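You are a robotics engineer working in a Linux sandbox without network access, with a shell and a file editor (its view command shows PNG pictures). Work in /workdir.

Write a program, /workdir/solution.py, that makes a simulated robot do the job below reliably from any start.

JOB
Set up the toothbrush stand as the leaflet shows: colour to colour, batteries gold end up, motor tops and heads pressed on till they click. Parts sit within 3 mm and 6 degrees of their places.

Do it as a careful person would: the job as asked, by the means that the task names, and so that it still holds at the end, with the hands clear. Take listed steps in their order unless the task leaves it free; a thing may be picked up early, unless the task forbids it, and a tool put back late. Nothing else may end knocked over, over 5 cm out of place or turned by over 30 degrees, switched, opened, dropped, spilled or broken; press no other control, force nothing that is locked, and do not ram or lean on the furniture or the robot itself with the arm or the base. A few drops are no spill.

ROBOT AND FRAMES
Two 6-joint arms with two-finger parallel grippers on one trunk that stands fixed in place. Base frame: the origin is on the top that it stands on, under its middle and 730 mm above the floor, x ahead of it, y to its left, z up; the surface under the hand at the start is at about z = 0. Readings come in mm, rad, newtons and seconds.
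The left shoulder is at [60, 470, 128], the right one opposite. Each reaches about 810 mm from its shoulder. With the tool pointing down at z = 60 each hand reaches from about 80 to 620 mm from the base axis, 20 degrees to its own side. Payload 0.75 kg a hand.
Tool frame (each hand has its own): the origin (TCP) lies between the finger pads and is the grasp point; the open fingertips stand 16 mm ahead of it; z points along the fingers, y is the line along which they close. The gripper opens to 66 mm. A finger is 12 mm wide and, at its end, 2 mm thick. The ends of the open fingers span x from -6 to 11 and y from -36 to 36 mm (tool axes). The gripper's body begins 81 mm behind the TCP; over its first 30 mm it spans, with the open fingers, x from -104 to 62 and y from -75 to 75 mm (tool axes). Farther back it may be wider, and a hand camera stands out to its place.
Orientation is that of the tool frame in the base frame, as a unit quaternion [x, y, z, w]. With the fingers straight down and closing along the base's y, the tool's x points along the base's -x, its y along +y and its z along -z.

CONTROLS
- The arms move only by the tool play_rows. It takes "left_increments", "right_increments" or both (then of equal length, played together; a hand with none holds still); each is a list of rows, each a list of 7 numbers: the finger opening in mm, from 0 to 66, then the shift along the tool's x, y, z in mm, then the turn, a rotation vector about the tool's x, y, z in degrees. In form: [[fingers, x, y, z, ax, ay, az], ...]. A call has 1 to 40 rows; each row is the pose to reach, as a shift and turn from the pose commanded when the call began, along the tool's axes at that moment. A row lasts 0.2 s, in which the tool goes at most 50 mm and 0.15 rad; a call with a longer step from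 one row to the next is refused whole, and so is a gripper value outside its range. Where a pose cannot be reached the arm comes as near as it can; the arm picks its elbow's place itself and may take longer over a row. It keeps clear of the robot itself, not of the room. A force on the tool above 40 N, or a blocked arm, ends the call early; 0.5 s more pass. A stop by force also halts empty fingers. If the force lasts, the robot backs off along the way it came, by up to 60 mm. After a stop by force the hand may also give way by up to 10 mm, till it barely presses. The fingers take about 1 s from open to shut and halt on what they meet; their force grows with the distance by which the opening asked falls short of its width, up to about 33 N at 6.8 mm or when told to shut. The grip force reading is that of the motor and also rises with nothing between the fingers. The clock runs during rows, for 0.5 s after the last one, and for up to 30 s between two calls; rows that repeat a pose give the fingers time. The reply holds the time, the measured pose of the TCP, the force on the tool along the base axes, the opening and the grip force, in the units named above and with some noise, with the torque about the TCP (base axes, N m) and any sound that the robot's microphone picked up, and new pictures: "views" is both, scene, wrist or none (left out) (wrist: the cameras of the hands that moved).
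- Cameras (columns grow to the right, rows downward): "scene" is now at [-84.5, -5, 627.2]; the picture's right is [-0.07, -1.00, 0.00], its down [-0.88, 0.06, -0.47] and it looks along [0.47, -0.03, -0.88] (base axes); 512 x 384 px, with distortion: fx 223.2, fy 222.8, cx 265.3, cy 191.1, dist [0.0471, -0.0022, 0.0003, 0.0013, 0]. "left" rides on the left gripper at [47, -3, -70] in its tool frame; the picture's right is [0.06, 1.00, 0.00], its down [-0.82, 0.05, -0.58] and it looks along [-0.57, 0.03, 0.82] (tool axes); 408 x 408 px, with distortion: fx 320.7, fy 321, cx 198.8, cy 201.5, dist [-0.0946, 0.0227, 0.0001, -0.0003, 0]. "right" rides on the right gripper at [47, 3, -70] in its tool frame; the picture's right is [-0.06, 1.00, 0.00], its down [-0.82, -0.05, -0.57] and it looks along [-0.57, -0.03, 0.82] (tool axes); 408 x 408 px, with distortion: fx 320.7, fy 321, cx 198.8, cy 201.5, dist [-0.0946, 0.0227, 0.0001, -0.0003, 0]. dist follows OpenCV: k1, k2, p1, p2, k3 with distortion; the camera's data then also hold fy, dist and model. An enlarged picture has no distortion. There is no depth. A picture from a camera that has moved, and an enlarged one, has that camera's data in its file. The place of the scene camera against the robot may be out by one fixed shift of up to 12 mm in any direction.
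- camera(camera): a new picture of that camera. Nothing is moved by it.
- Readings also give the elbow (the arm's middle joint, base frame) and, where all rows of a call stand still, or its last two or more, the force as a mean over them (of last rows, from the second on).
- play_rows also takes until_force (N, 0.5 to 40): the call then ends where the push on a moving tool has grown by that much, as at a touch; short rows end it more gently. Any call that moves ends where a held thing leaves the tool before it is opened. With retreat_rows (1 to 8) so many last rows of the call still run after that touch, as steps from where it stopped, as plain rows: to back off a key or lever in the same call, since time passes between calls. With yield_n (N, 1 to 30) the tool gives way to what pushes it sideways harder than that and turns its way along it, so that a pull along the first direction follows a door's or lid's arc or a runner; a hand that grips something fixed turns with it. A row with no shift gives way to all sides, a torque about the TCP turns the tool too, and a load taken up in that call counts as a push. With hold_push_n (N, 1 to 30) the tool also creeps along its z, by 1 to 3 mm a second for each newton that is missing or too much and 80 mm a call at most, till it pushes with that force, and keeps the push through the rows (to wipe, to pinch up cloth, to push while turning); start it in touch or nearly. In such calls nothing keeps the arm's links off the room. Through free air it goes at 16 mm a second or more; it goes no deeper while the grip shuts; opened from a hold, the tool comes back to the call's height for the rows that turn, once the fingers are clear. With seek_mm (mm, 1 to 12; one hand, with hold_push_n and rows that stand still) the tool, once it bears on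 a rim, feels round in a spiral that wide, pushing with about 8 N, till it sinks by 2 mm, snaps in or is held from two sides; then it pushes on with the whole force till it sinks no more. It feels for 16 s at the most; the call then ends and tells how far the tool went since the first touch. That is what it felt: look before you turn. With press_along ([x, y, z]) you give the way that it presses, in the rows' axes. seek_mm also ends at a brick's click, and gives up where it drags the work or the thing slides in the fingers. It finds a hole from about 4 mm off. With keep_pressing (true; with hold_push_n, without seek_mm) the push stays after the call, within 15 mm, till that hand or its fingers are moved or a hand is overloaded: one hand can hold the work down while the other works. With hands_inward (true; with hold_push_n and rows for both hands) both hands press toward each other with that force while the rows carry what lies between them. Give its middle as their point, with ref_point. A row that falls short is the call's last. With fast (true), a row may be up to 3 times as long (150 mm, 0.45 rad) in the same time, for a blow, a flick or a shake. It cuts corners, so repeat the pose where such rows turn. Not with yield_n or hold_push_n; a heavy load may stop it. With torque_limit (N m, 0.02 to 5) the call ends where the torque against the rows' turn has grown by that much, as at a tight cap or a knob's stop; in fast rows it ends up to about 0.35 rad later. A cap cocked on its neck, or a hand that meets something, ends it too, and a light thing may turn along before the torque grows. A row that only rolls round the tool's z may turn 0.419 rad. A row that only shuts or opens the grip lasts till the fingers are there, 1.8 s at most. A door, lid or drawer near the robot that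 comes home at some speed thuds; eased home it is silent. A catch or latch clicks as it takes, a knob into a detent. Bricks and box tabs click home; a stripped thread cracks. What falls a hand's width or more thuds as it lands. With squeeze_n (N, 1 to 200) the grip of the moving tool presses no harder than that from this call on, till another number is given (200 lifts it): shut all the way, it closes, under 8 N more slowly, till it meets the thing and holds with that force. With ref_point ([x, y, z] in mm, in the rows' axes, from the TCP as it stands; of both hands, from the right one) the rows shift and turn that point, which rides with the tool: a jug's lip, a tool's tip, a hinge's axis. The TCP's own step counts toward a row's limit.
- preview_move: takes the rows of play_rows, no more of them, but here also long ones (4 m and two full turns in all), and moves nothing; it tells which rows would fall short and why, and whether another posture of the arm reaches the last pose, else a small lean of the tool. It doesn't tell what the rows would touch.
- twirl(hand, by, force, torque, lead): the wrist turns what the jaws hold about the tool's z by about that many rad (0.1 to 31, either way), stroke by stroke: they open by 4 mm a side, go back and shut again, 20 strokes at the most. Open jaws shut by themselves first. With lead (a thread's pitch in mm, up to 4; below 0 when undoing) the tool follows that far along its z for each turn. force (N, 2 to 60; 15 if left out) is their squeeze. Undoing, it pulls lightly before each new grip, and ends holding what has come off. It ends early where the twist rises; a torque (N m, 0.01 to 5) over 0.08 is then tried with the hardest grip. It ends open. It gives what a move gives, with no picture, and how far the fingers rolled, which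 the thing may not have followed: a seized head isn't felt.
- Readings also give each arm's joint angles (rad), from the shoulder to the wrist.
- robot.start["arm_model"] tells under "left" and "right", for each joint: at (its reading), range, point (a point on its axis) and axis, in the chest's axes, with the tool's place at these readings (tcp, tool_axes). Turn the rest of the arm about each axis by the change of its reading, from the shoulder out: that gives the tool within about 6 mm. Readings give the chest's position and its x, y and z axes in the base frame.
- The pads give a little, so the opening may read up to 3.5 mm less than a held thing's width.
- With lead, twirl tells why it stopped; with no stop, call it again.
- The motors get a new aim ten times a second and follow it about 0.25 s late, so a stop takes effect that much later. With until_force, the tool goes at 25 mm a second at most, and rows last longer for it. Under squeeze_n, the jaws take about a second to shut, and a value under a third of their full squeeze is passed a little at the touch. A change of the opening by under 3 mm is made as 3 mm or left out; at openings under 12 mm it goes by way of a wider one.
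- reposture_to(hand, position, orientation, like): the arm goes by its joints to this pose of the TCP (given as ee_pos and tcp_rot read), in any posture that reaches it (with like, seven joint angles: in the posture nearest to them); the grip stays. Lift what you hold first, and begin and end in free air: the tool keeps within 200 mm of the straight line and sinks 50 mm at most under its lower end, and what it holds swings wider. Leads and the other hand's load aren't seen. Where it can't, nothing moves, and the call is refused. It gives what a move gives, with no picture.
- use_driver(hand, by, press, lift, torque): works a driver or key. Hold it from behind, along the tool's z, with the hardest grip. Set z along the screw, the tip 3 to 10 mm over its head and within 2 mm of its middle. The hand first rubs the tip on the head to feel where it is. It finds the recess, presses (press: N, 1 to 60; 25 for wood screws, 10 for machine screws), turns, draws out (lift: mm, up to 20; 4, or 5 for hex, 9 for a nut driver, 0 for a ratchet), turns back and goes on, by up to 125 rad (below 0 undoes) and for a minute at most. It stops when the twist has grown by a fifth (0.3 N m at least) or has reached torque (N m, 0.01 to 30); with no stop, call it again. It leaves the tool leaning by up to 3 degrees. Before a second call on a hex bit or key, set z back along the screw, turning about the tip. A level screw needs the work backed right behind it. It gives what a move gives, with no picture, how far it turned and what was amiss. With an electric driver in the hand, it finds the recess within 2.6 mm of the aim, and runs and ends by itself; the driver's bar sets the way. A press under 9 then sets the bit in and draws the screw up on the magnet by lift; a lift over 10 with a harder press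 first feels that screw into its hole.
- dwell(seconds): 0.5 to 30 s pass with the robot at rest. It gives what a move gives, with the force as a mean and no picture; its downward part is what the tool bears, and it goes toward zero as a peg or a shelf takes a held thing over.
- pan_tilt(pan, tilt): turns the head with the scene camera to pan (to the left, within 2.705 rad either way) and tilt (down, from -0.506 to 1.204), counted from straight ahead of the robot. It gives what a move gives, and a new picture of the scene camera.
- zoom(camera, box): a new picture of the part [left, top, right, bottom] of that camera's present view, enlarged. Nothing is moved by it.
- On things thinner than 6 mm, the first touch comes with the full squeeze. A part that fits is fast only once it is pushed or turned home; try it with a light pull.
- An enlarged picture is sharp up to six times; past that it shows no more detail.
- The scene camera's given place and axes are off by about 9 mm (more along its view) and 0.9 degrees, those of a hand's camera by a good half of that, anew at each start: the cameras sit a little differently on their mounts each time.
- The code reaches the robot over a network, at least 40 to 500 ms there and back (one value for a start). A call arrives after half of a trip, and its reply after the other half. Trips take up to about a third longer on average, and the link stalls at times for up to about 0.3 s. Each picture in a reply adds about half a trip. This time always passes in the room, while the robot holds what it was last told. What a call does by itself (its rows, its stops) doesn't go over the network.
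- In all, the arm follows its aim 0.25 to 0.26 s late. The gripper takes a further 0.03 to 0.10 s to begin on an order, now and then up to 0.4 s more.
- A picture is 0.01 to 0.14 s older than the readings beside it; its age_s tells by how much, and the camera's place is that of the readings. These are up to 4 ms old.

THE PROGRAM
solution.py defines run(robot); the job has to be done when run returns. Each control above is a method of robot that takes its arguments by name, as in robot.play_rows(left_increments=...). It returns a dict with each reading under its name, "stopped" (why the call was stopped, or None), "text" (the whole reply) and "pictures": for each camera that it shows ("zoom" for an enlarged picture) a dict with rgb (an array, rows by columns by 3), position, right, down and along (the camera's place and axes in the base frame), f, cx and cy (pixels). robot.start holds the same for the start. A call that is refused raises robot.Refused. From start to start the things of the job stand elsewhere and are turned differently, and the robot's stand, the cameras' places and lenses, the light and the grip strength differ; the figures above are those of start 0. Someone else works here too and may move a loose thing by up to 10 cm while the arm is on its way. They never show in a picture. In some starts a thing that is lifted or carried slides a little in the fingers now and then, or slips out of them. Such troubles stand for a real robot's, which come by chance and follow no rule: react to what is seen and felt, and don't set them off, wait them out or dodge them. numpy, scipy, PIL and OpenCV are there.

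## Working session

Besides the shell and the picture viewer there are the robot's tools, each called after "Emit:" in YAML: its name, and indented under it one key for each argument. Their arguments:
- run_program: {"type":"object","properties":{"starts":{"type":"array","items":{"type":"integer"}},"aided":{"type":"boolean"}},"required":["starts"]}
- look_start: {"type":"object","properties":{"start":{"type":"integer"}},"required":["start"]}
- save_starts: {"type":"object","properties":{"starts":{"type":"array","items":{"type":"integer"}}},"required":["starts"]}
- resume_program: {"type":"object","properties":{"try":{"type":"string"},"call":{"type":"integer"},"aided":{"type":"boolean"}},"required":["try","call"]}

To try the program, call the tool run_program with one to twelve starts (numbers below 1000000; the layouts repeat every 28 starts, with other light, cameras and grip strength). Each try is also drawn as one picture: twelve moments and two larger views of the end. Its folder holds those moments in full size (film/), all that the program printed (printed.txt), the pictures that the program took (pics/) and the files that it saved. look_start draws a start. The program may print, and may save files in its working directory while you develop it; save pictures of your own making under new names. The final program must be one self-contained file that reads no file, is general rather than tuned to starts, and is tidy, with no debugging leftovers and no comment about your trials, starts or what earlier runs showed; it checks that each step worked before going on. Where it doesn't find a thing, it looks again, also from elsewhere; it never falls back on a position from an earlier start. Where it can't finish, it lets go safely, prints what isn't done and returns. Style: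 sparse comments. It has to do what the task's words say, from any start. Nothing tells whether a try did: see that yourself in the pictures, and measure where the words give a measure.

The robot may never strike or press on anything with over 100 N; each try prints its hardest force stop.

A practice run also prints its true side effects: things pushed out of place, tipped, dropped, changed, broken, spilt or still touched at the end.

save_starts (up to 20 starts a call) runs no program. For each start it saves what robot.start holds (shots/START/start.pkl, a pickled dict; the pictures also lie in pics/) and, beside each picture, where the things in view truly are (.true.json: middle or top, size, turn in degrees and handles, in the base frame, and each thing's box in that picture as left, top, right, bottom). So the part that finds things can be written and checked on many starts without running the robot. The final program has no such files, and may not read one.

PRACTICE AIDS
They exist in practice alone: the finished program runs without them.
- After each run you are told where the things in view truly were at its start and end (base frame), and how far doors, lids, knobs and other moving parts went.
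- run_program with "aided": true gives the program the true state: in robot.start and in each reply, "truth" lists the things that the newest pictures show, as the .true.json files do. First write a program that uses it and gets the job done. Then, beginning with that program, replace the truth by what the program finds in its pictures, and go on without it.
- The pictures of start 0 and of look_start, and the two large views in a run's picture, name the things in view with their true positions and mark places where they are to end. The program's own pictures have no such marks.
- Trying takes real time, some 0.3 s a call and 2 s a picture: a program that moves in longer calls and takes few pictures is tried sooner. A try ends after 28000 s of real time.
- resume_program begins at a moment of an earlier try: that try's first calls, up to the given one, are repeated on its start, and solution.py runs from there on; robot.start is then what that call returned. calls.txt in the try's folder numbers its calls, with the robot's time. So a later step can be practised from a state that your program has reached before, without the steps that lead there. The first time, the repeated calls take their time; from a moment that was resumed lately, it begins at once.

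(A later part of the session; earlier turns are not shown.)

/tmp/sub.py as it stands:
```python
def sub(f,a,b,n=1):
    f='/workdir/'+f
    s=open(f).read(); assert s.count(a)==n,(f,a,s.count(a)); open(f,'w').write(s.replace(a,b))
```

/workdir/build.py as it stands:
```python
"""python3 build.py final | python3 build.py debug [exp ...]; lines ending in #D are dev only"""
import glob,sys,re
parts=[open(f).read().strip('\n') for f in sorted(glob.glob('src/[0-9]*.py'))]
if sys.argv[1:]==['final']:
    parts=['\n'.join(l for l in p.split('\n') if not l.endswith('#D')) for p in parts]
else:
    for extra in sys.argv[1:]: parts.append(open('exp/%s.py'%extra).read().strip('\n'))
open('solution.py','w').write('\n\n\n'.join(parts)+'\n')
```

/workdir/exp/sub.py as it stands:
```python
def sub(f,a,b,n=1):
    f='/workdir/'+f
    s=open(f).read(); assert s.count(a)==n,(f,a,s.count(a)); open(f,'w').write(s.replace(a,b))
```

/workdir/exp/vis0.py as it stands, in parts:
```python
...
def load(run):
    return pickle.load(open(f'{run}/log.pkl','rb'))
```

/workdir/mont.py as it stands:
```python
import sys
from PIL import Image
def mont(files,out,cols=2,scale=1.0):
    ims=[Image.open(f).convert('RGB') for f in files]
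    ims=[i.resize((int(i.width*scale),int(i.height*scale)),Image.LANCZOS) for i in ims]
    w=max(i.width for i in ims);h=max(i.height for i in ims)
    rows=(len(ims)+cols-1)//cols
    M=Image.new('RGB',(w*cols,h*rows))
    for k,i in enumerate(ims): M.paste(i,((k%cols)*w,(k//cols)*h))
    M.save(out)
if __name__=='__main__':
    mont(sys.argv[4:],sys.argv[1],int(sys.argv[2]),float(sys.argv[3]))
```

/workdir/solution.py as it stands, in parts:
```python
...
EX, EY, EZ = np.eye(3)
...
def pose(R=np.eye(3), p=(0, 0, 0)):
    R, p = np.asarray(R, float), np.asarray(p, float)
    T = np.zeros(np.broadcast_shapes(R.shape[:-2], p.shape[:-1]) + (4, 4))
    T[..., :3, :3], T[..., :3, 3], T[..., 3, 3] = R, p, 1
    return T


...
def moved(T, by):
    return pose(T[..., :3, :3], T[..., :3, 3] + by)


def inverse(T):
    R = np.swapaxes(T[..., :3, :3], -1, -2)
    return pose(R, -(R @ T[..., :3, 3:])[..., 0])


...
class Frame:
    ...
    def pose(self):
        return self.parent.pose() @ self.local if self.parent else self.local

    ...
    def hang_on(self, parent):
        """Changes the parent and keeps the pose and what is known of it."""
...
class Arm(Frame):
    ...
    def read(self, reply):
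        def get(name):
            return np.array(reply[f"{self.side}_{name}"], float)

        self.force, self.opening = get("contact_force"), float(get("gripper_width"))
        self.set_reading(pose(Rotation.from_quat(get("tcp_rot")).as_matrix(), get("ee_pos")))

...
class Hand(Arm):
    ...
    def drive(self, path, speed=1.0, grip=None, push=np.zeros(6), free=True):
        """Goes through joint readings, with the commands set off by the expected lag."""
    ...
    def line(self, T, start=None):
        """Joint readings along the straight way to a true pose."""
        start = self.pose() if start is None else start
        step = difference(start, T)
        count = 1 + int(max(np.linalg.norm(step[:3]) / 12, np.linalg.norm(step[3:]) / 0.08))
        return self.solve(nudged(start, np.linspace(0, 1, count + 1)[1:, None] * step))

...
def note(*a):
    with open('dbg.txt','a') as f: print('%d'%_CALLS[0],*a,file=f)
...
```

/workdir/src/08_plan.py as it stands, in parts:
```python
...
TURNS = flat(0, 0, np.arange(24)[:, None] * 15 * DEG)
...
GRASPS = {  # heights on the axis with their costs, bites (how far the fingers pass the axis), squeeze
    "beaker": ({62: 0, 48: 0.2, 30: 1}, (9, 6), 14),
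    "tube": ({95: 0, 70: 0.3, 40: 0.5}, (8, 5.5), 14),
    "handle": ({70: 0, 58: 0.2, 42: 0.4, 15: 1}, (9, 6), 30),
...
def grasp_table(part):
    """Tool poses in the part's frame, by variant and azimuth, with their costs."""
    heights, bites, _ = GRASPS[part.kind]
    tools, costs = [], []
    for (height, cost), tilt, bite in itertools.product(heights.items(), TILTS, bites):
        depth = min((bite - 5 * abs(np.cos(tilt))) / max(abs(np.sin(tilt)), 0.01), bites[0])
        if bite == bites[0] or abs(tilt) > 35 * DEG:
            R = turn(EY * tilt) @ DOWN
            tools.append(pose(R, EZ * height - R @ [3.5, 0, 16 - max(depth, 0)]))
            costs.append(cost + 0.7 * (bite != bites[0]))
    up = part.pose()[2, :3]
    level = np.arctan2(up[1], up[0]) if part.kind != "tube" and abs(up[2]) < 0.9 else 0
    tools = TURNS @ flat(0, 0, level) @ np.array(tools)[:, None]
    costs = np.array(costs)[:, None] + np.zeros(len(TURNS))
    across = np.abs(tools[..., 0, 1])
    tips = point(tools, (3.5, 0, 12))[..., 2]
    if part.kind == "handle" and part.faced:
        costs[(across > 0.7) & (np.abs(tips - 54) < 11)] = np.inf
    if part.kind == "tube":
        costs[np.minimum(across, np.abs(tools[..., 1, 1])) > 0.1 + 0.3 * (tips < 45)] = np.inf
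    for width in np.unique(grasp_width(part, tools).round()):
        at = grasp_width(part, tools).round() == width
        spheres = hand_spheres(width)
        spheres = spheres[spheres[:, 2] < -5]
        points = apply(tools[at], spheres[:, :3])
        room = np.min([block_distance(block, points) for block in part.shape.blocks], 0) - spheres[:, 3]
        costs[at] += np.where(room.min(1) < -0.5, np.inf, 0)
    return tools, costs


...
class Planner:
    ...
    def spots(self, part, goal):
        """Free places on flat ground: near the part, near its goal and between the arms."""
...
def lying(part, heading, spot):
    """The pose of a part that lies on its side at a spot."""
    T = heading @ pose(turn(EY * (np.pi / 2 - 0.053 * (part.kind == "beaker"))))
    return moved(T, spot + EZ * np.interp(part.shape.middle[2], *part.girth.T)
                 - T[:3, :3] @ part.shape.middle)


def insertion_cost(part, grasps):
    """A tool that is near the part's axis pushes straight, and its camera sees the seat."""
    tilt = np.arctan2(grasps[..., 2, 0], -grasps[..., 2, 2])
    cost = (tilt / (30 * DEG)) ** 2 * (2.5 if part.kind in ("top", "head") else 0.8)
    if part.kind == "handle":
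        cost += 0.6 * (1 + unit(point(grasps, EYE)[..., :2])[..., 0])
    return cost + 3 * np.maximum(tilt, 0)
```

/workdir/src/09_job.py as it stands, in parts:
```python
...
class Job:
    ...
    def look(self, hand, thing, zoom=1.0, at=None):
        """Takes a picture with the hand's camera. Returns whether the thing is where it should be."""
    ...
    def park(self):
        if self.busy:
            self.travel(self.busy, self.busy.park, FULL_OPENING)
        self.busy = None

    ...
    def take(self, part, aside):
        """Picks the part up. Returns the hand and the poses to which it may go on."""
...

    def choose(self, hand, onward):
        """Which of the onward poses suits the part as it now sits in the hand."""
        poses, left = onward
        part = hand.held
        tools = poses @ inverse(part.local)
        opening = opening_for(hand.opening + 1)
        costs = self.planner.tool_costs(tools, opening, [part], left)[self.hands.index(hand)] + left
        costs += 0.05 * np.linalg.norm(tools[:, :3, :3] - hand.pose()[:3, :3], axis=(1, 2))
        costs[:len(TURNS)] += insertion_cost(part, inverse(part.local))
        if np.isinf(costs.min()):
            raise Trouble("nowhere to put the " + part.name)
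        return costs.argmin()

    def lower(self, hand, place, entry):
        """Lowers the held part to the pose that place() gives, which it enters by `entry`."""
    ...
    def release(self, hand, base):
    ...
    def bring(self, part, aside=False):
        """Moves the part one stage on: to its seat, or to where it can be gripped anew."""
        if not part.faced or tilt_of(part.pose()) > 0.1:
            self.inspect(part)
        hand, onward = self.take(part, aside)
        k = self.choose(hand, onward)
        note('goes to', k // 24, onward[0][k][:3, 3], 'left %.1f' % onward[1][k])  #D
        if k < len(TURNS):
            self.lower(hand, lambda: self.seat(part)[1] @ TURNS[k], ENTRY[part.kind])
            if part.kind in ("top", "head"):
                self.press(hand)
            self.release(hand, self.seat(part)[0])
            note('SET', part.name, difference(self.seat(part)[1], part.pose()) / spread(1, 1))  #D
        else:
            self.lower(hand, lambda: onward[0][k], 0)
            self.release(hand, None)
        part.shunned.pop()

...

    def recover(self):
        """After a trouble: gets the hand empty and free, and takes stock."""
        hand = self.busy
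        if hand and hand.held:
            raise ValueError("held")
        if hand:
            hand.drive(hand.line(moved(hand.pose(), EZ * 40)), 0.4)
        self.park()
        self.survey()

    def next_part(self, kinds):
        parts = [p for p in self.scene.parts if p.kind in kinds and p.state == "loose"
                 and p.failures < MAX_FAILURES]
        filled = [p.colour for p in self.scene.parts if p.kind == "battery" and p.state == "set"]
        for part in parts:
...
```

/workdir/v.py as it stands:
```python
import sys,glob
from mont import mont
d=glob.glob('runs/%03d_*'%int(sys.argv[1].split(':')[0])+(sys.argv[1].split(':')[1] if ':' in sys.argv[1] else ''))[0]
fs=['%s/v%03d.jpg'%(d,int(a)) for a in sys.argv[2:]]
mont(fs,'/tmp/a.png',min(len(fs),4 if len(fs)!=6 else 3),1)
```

```bash
cd /workdir && awk '/===== beaker/{f=1} f' runs/014_start0/dbg.txt | cut -c1-200; python3 v.py 14 12 14 15 17 18 19; python3 - <<'E'
import pickle
f=open('runs/014_start0/log.pkl','rb'); L=[]
try:
    while 1: L.append(pickle.load(f))
except EOFError: pass
print(L[-2][2]['text']); print(L[-1][2]['text']); print(L[-1][2].keys()); print([round(r[0],1) for r in L[-2][1]['right_increments']])
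E
```

```text
30 ===== beaker 39s
30 plan beaker cost 0.3 left tilt 0 at 57 room 20.0
33   v8 True d [-2.8  4.5  0.5  0.4  0.3  0.3] cam 3.1 n2
33 plan beaker cost 0.3 left tilt 0 at 57 room 20.0
35   v9 True d [-0.6 -0.2  0.  -0.   0.   0.1] cam 0.5 n1
37   v10 True d [-0.1  0.1  0.3 -0.  -0.   0. ] cam 0.3 n1
37 at grasp [-0.3  0.2  0.4  0.1  0.1 -0.1]
38 closed 52.4 want 54.1 11.7
40   v11 True d [ 0.2 -0.2  0.4 -0.1  0.9  0. ] cam 0.0 n1
40 goes to 0 [301.1  31.3  17. ] left 0.0
42   v12 True d [-0.1  0.  -0.2 -0.  -0.5 -0. ] cam 2.3 n2
44   v13 True d [-0.1  0.  -0.   0.  -0.2 -0. ] cam 0.0 n1
44  hover [-0.4  0.3 14.3  0.5  0.   0.1]
45  entered [ 0.2 -1.6 -0.9 -0.1  0.   0.1] [-3.3  6.6  0.4]
46  down [-0.7  0.4 -1.4 -0.1  0.   0. ] [-7.3 12.3 -0.6]
49   v14 True d [-1.2  0.5 -1.4 -0.1 -0.9  0. ] cam 0.3 n2
49 SET beaker [   0.8   -0.2   -2.9   -1.7    0.6 -180. ]
49 ===== tube 54s
49 plan tube cost 0.3 right tilt 0 at 91 room 20.0
52   v15 True d [-2.8  1.5 -0.7 -0.   0.2 -0.1] cam 1.9 n4
52 plan tube cost 0.3 right tilt 0 at 91 room 20.0
54   v16 True d [-0.2 -0.1  0.1 -0.1  0.2  0.1] cam 0.5 n2
56   v17 True d [-0.1  0.1 -0.1  0.   0.1 -0.1] cam 0.2 n2
57 at grasp [ 0.5 -0.7  0.2  0.1  0.1 -0. ]
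58 closed 9.7 want 10.1 14.8
59 STOPPED stopped in row 6 (right hand): the held thing left the tool; the commanded pose is now the measured one
59 TROUBLE stopped in row 6 (right hand): the held thing left the tool; the commanded pose is now the measured one
59 Traceback (most recent call last): | File "solution.py", line 2013, in guarded | try: f() | File "solution.py", line 2032, in f | job=Job(Recorder(robot)); job.survey(); [job.calibrate(h) for h in 
59 time 62
t: 121.7
left_ee_pos: [243.6, 473.1, 270.5]
left_tcp_rot: [-0.008, 1.0, -0.004, -0.018]
left_contact_force: [2.1, -0.7, 1.7]
left_mean force: [3.08, -1.19, 1.45]
left_moment: [-0.01, -0.06, 0.04]
left_gripper_width: 64.2
left_grasp_force: 0.2
left_joint angles: [-0.024, -0.543, 0.0, 1.93, 0.007, 1.791, -0.007]
left_elbow: [-44.1, 467.9, 415.9]
right_ee_pos: [292.2, -269.7, 110.6]
right_tcp_rot: [-0.191, 0.982, 0.012, -0.005]
right_contact_force: [2.4, 0.9, 0.8]
right_mean force: [2.28, 1.19, -0.05]
right_moment: [-0.05, 0.1, 0.06]
right_gripper_width: 9.7
right_grasp_force: 14.8
right_joint angles: [0.695, -0.091, 0.0, 2.08, 0.028, 1.15, 0.298]
right_elbow: [85.2, -449.9, 431.9]
right joints allow a turn about the tool's z of: [2.618, -3.316]
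chest position: [0.1, -0.0, 127.8]
chest axes: [[1.0, 0.0, 0.0], [0.0, 1.0, 0.0], [0.0, 0.0, 1.0]]
head pan, tilt: [0.15, 0.998]
t: 124.2
left_ee_pos: [243.5, 473.1, 270.5]
left_tcp_rot: [-0.008, 1.0, -0.004, -0.018]
left_contact_force: [0.3, -0.4, 0.6]
left_moment: [-0.01, 0.08, 0.07]
left_gripper_width: 64.2
left_grasp_force: 0.1
left_joint angles: [-0.024, -0.543, 0.0, 1.932, 0.007, 1.791, -0.007]
left_elbow: [-44.1, 467.9, 415.9]
right_ee_pos: [292.9, -268.4, 152.9]
right_tcp_rot: [-0.195, 0.981, 0.015, -0.003]
right_contact_force: [1.6, 0.4, 0.9]
right_moment: [-0.02, 0.12, -0.01]
right_gripper_width: 0.0
right_grasp_force: 11.1
right_joint angles: [0.695, -0.14, 0.0, 1.983, 0.031, 1.29, 0.293]
right_elbow: [73.1, -458.9, 433.0]
right joints allow a turn about the tool's z of: [2.618, -3.316]
chest position: [0.1, -0.0, 127.8]
chest axes: [[1.0, 0.0, 0.0], [0.0, 1.0, 0.0], [0.0, 0.0, 1.0]]
head pan, tilt: [0.15, 0.998]
stopped in row 6 (right hand): the held thing left the tool; the commanded pose is now the measured one
dict_keys(['stopped', 'text', 't', 'left_ee_pos', 'left_tcp_rot', 'left_contact_force', 'left_moment', 'left_gripper_width', 'left_grasp_force', 'left_joint angles', 'left_elbow', 'right_ee_pos', 'right_tcp_rot', 'right_contact_force', 'right_moment', 'right_gripper_width', 'right_grasp_force', 'right_joint angles', 'right_elbow', "right joints allow a turn about the tool's z of", 'chest position', 'chest axes', 'head pan, tilt', 'stopped in row 6 (right hand)'])
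[22.0, 0.0, 0.0, 0.0]Traceback (most recent call last):
  File "/workdir/v.py", line 5, in <module>
    mont(fs,'/tmp/a.png',min(len(fs),4 if len(fs)!=6 else 3),1)
    ~~~~^^^^^^^^^^^^^^^^^^^^^^^^^^^^^^^^^^^^^^^^^^^^^^^^^^^^^^^
  File "/workdir/mont.py", line 4, in mont
    ims=[Image.open(f).convert('RGB') for f in files]
         ~~~~~~~~~~^^^
    fp = builtins.open(filename, "rb")
FileNotFoundError: [Errno 2] No such file or directory: 'runs/014_start0/v018.jpg'
```

View /tmp/a.png

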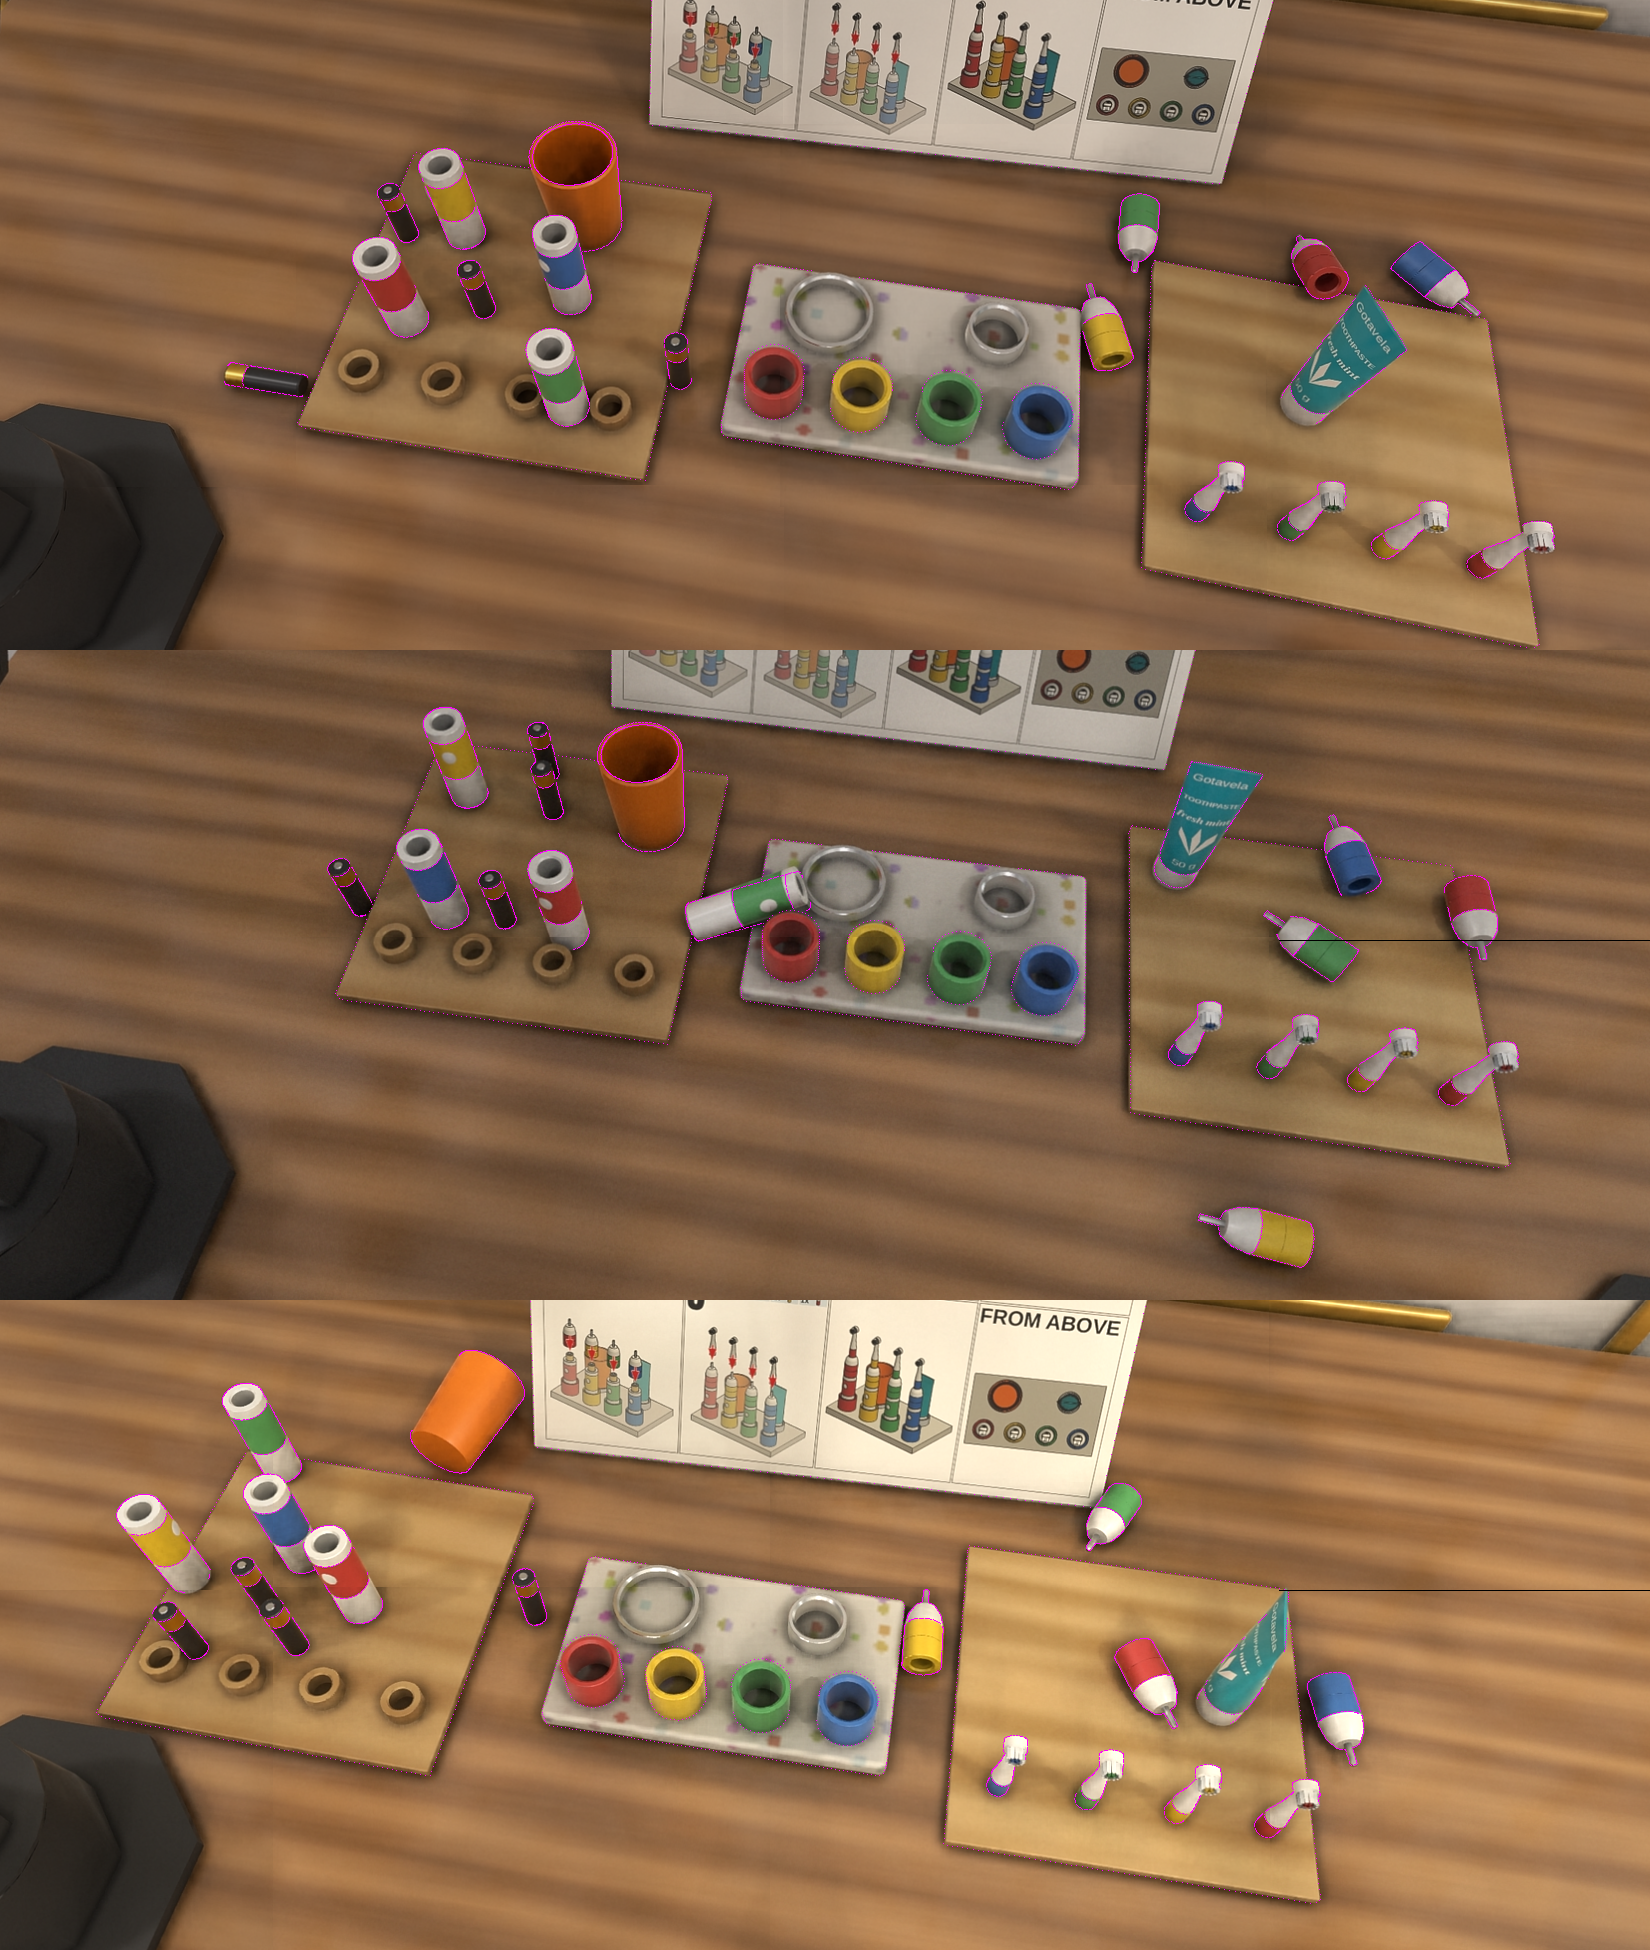

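```bash
cd /workdir && python3 - <<'E'
exec(open('exp/sub.py').read())
sub('src/08_plan.py','"tube": ({95: 0, 70: 0.3, 40: 0.5}, (8, 5.5), 14),','"tube": ({88: 0, 65: 0.2, 40: 0.5}, (8, 5.5), 20),')
sub('src/08_plan.py','''        costs[np.minimum(across, np.abs(tools[..., 1, 1])) > 0.1 + 0.3 * (tips < 45)] = np.inf
''','''        costs += 2.5 * across * (tips > 45)
        costs[np.minimum(across, np.abs(tools[..., 1, 1])) > 0.1 + 0.3 * (tips < 45)] = np.inf
''')
sub('src/08_plan.py','(9, 6), 14),','(9, 6), 18),')
sub('src/09_job.py','''        if hand and hand.held:
            raise ValueError("held")
        if hand:
            hand.drive(hand.line(moved(hand.pose(), EZ * 40)), 0.4)
        self.park()
''','''        if hand:
            hand.drive(hand.line(moved(hand.pose(), EZ * 45)), 0.4)
            if hand.held and hand.opening < hand.width / 2:
                hand.held.hang_on(None)
                hand.held.state, hand.held = "lost", None
            if hand.held:
                self.put_down(hand)
        self.park()
''')
sub('src/09_job.py','''    def recover(self):''','''    def put_down(self, hand):
        """Sets the held part down at a free place: upright, lying, or else as it hangs."""
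        part = hand.held
        self.look(hand, part)
        R = part.pose()[:3, :3]
        hanging = pose(R, -EZ * (part.shape.corners @ R[2]).min())
        poses = np.array([(pose(p=spot) @ TURNS, [lying(part, T, spot) for T in TURNS], moved(TURNS @ hanging, spot))
                          for spot in self.planner.spots(part, part.pose())]).reshape(-1, 4, 4)
        left = np.resize(np.repeat([0.0, 4.0, 8.0], len(TURNS)), len(poses))
        place = poses[self.choose(hand, poses, left)]
        self.lower(hand, lambda: place, 0)
        self.release(hand, None)

    def recover(self):''')
sub('src/09_job.py','''    def choose(self, hand, onward):
        """Which of the onward poses suits the part as it now sits in the hand."""
        poses, left = onward
''','''    def choose(self, hand, poses, left):
        """Which of the poses suits the part as it now sits in the hand."""
''')
sub('src/09_job.py','''        costs[:len(TURNS)] += insertion_cost(part, inverse(part.local))
''','')
sub('src/09_job.py','''        hand, onward = self.take(part, aside)
        k = self.choose(hand, onward)
        note('goes to', k // 24, onward[0][k][:3, 3], 'left %.1f' % onward[1][k])  #D
''','''        hand, (poses, left) = self.take(part, aside)
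        left[:len(TURNS)] += insertion_cost(part, inverse(part.local))
        k = self.choose(hand, poses, left)
        note('goes to', k // 24, poses[k][:3, 3], 'left %.1f' % left[k])  #D
''')
sub('src/09_job.py','lambda: onward[0][k], 0','lambda: poses[k], 0')
E
cat > r.sh <<'E'
#!/bin/bash
# brief of a run's dbg.txt: r.sh RUN[:start] [from-regex]
d=$(ls -d runs/$(printf %03d $((10#${1%%:*})))_start$([[ $1 == *:* ]] && echo ${1##*:} || echo '*') | head -1)
grep -v ' v[0-9]* True' $d/dbg.txt | awk -v p="${2:-ZZZ}" '$0~p{f=1} f||/SET|TROUB|False|None|File|LOST|STOP|^[0-9]* time/' | sed 's/File "solution.py", //g; s/  */ /g' | cut -c1-${3:-260}
E
chmod +x r.sh; python3 build.py debug e7
```

```text
(no output)
```

Emit:
run_program:
  starts: [0]

```text
start 0: the program ran to its end; ended at 878 s after 475 calls; force stops 0; side effects: tb red motor is still touched; picture: runs/015_start0/film.png
truly, at the start (base frame, mm): red brush handle middle [258.0, 306.0, 47.0], turned 178.0 degrees; black brush battery middle [202.0, 382.0, 7.0], turned -1.0 degrees; yellow brush handle middle [331.0, 290.0, 47.0], turned -147.0 degrees; black brush battery middle [275.0, 260.0, 33.0], turned -32.0 degrees; green brush handle middle [213.0, 186.0, 47.0], turned 67.0 degrees; black brush battery middle [325.0, 330.0, 33.0], turned 66.0 degrees; blue brush handle middle [292.0, 205.0, 47.0], turned -122.0 degrees; black brush battery middle [249.0, 123.0, 25.0], turned 148.0 degrees; orange rinse beaker middle [355.0, 210.0, 46.0], turned -90.0 degrees; teal toothpaste tube middle [291.0, -271.0, 63.0], turned 25.0 degrees; red motor top middle [404.0, -286.0, 13.0], turned -48.0 degrees; red brush head middle [199.0, -362.0, 41.0], turned -93.0 degrees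; yellow motor top middle [330.0, -143.0, 13.0], turned 106.0 degrees; yellow brush head middle [201.0, -308.0, 41.0], turned -93.0 degrees; green motor top middle [402.0, -168.0, 13.0], turned 104.0 degrees; green brush head middle [204.0, -254.0, 41.0], turned -93.0 degrees
truly, at the end (base frame, mm): red brush handle middle [239.0, 59.0, 55.0], turned -95.0 degrees; yellow brush handle middle [241.0, 7.0, 55.0], turned -91.0 degrees; black brush battery middle [241.0, 6.0, 83.0], turned 57.0 degrees; orange rinse beaker middle [302.0, 34.0, 54.0], turned -97.0 degrees; teal toothpaste tube middle [302.0, -74.0, 71.0], turned -90.0 degrees; red motor top middle [236.0, 54.0, 124.0], turned -121.0 degrees; red brush head middle [199.0, -362.0, 41.0], turned -93.0 degrees; yellow brush head middle [201.0, -308.0, 41.0], turned -93.0 degrees; green brush head middle [204.0, -254.0, 41.0], turned -93.0 degrees; blue brush head middle [207.0, -200.0, 41.0], turned -93.0 degrees; family toothbrush stand middle [275.0, -20.0, 22.0], turned -90.0 degrees; brush handle board middle [285.0, 240.0, 10.0], turned -90.0 degrees; toothbrush leaflet middle [556.0, -18.0, 133.0], turned -88.0 degrees; brush head board middle [274.0, -285.0, 11.0], turned -93.0 degrees
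EXC
```

```bash
cd /workdir && ./r.sh 15 '===== .* top' | head -120
```

```text
49 SET beaker [ 0. -0.2 -3.1 1.2 0.2 120. ]
70 SET tube [-3.4 -0.6 -2.7 -0.6 2.6 -0.5]
91 SET red handle [-0.1 -0.2 -0.7 -0. 0. -0.2]
109 SET yellow handle [ 0.9 -1.6 -0.5 -0.8 -0.5 -0.1]
127 SET green handle [ 1.5 -5.1 8.7 -1.3 -0.4 -0.9]
163 TROUBLE the blue handle does not go in
204 SET blue handle [ 0.7 0. -1.3 -0.2 -0.4 0.1]
214 TROUBLE nowhere to put the battery
255 SET battery [ 0.3 -0. -1.3 1.1 -0.3 180. ]
273 SET battery [ 0.4 -0.1 -1.1 -0. 0.6 -89.7]
291 SET battery [ 0.5 -0.8 -0.1 -0.6 -1.4 -104.7]
331 SET battery [ 0.6 0.1 0.1 1.2 -0.6 -119.7]
331 ===== green top 361s
334 plan green top cost 7.9 right tilt 50 at 21 room 6.9
336 plan green top cost 7.8 right tilt 50 at 21 room 6.9
341 at grasp [-0.6 0.5 0.9 -0.1 0.2 0.2]
342 closed 24.4 want 26.0 33.2
344 goes to 2 [ 310. -245. 8.] left 5.6
348 hover [-1.2 0.4 6.7 0.3 -0.1 0.1]
349 entered [-0.2 -0.3 -1.4 -0.2 0.3 -0.2] [1.9 1. 2.7]
352 ===== green top 385s
352 plan green top cost 0.6 right tilt 0 at 16 room 13.9
354 plan green top cost 0.6 right tilt 0 at 16 room 13.1
358 at grasp [ 0. -0.6 -0.5 -0. -0.2 0. ]
359 closed 24.4 want 26.0 32.5
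361 goes to 0 [244.8 -49.3 93.9] left 0.1
365 hover [-0.4 3. 19.4 0.1 -0.3 -0.4]
367 hover [-0.4 0.7 20.5 0.1 -0.1 -0.1]
368 entered [-1.3 -0.4 8.4 -0. 0.3 0.1] [1.5 1.1 2.9]
369 down [-1.1 -0.4 0. -0.3 0.2 -0.1] [-0.4 0.6 5.8]
369 ===== green top 403s
370 before press [ 0.7 0.9 0. 0.3 0.4 -135.1]
370 tau/N [ -0. 461.6 290.2 -3.5 -3.5 0. ]
371 F 6 [ 0.8 1.2 0.1 0.1 0.4 -135.1] [-1.1 -2.5 4.6] dq [-0.1 0.1 -0.2 0.1 0.1 -0.1] []
372 F 12 [ 0.8 0.9 -0.1 0.7 0.6 -135. ] [ 3.7 6.4 10.7] dq [ 0. -0.3 0.5 -0.1 -0.6 -0. ] []
373 SOUND heard snap
373 F 18 [ 0.7 0.7 -1.1 0.5 0.2 -135.2] [-2. -3.4 16.3] dq [ 0.1 -0. 0.2 -0.2 -0.3 0.3] ['heard: snap']
374 F 24 [ 0.8 0.5 -1.1 0.3 0.1 -135. ] [-3.3 -3.1 19.4] dq [ 0.1 0.1 0.1 -0.2 -0. -0. ] []
375 F 30 [ 0.9 0.5 -1.2 0.3 0.1 -135. ] [ 0.3 2.6 22.7] dq [ 0. 0.1 0.1 -0.2 -0.1 -0. ] []
376 after press [ 0.9 0.5 -1.3 0.4 0.1 -135. ]
379 SET green top [ 1.1 0.5 -1. 2. -0. -135. ]
379 ===== blue top 416s
381 plan blue top cost 9.6 right tilt -59 at 21 room 5.8
383 plan blue top cost 9.4 right tilt -40 at 14 room 3.5
385 plan blue top cost 9.0 right tilt -40 at 14 room 4.1
390 at grasp [ 0.5 -0.2 -0. 0.1 0. 0. ]
391 closed 24.9 want 26.0 32.6
393 goes to 0 [ 245.2 -102.2 94. ] left 4.5
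398 hover [-1.2 -0.3 20. -0.1 0.2 -0.1]
399 entered [-1. -2.5 11.6 -0.5 0.3 -0. ] [1. 0.9 7.4]
401 hover [-0.5 -0.1 20.4 -0.2 0. 0. ]
402 entered [-0.3 0.1 7.2 -0.1 0.2 -0.2] [0.9 0.7 3.4]
403 down [-1.5 -0.9 0.2 -0.3 0.2 -0.1] [-0.1 -0.2 5.5]
403 ===== blue top 444s
404 before press [ 2.3 1.2 -0.6 -0.1 -0.4 179.8]
404 tau/N [ -0. 399.7 332.2 94.4 4.7 -0.1]
405 F 6 [ -1.3 0.4 -0.3 2.4 -1.6 178.5] [1.3 0.6 6.8] dq [-0.1 -0.4 -0.2 2.2 0.2 -0. ] []
406 SOUND heard snap
406 F 12 [ -2.1 -0.7 -1.8 3.9 -2.2 177.5] [ 3.6 -0.6 17.1] dq [-0.3 -0.4 -0.2 3.3 0.1 0.1] ['heard: snap']
407 F 18 [ -5.5 -2.5 -3.9 7.7 -3.2 175.8] [ 5.7 0.5 23.2] dq [-0.9 -0.7 -0.4 6.5 0. -0.5] []
408 F 24 [-11. -4.3 -11.2 11.9 -4.2 173.1] [ 7. 4. 23.4] dq [-1.1 -0.3 -0.3 9.6 -0.2 0.3] []
409 STOPPED stopped in row 8 (right hand): the held thing left the tool; the commanded pose is now the measured one
409 TROUBLE stopped in row 8 (right hand): the held thing left the tool; the commanded pose is now the measured one
424 survey 145 missing ['blue top']
424 ===== red top 463s
426 plan red top cost 15.4 right tilt -75 at 21 room 8.8
428 plan red top cost 15.4 right tilt -75 at 21 room 8.8
433 at grasp [ 0.5 -0.2 0.7 -0. 0.1 0.2]
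434 closed 24.4 want 26.0 33.0
436 goes to 15 [ 280.5 -260. 21. ] left 12.4
440 hover [-0.7 -0.4 5.9 -0. -0.1 0.1]
441 entered [ 0.5 0.3 -1.9 -0. -0.2 0.2] [ 7.5 4. -2.2]
444 ===== red top 483s
446 plan red top cost 7.0 right tilt -40 at 21 room 4.5
448 plan red top cost 6.8 right tilt -40 at 21 room 4.9
453 at grasp [-0.4 -0. 1.4 0.2 0.2 -0.1]
454 closed 24.4 want 26.0 33.2
456 goes to 0 [244.7 59.2 94.3] left 4.8
460 hover [ 3.2 -0.6 21.4 0.5 -0.1 -0.5]
462 hover [ 1.8 -1.2 20.5 -0.2 -0.1 -0.1]
464 hover [ 0.9 0. 20.3 0.1 -0.1 0.1]
465 entered [ 1.6 1.1 11.5 0.6 -0.6 -0.1] [-0.1 0.6 6.1]
467 hover [ 0.6 -0.3 17.3 -0.4 -0.1 0.2]
468 entered [ 1.5 1. 11.3 0.1 -0.5 0.1] [2. 1.9 4.7]
469 down [ 1.7 0.8 -0.3 0.4 -0.6 0.1] [-0.2 1.4 3.5]
469 ===== red top 509s
470 before press [ 2.4 1.5 -1.3 0.5 -0.5 15.1]
470 tau/N [ -0. 554. 371.3 102.3 41.4 -0.2]
471 F 6 [ 0.8 1. -1.1 1.3 1. 14.2] [1.2 4.9 7.5] dq [-0.3 -0.2 -0.2 1.8 0.1 0. ] []
472 SOUND heard snap
472 F 12 [-0.5 -0.7 -2.3 1.9 2.7 13.3] [ 2.9 5.2 18.4] dq [-0.7 -0.4 -0.2 3.7 0.1 -0.1] ['heard: snap']
473 F 18 [-3. -2.1 -2.7 3. 5. 11.8] [ 4.2 -1.4 25.6] dq [-1.2 -0.7 -0.3 6.4 0.2 -0.1] []
474 F 24 [-7.2 -3.6 -5.9 4. 8. 10. ] [ 7.3 1.5 28.3] dq [-1.7 -0.8 -0.6 9.8 0.5 -0.1] []
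475 REFUSED play_rows row 1 steps farther than a row can; nothing moved
475 time 517
```

```bash
cd /workdir; ls; wc -l src/*.py exp/*.py; cat build.py
```

```text
build.py
exp
mont.py
pics
r.sh
runs
shots
solution.py
src
start0
v.py
    94 src/01_base.py
   219 src/02_shapes.py
   276 src/03_vision.py
    78 src/04_belief.py
   126 src/05_arm.py
   400 src/06_scene.py
   179 src/07_hand.py
   292 src/08_plan.py
   291 src/09_job.py
    94 exp/ba1.py
    40 exp/base.py
    62 exp/debug.py
    14 exp/draw.py
    18 exp/e1.py
    23 exp/e2.py
    40 exp/e3.py
    12 exp/e4.py
    15 exp/e5.py
    23 exp/e6.py
    16 exp/e7.py
    28 exp/kin.py
     5 exp/lib.py
    33 exp/ortho.py
    22 exp/plot.py
    41 exp/replay.py
     3 exp/sub.py
    16 exp/t_find.py
    41 exp/t_finger.py
    16 exp/t_plan.py
    33 exp/t_shape.py
    31 exp/vis0.py
  2581 total
"""python3 build.py final | python3 build.py debug [exp ...]; lines ending in #D are dev only"""
import glob,sys,re
parts=[open(f).read().strip('\n') for f in sorted(glob.glob('src/[0-9]*.py'))]
if sys.argv[1:]==['final']:
    parts=['\n'.join(l for l in p.split('\n') if not l.endswith('#D')) for p in parts]
else:
    for extra in sys.argv[1:]: parts.append(open('exp/%s.py'%extra).read().strip('\n'))
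open('solution.py','w').write('\n\n\n'.join(parts)+'\n')
```

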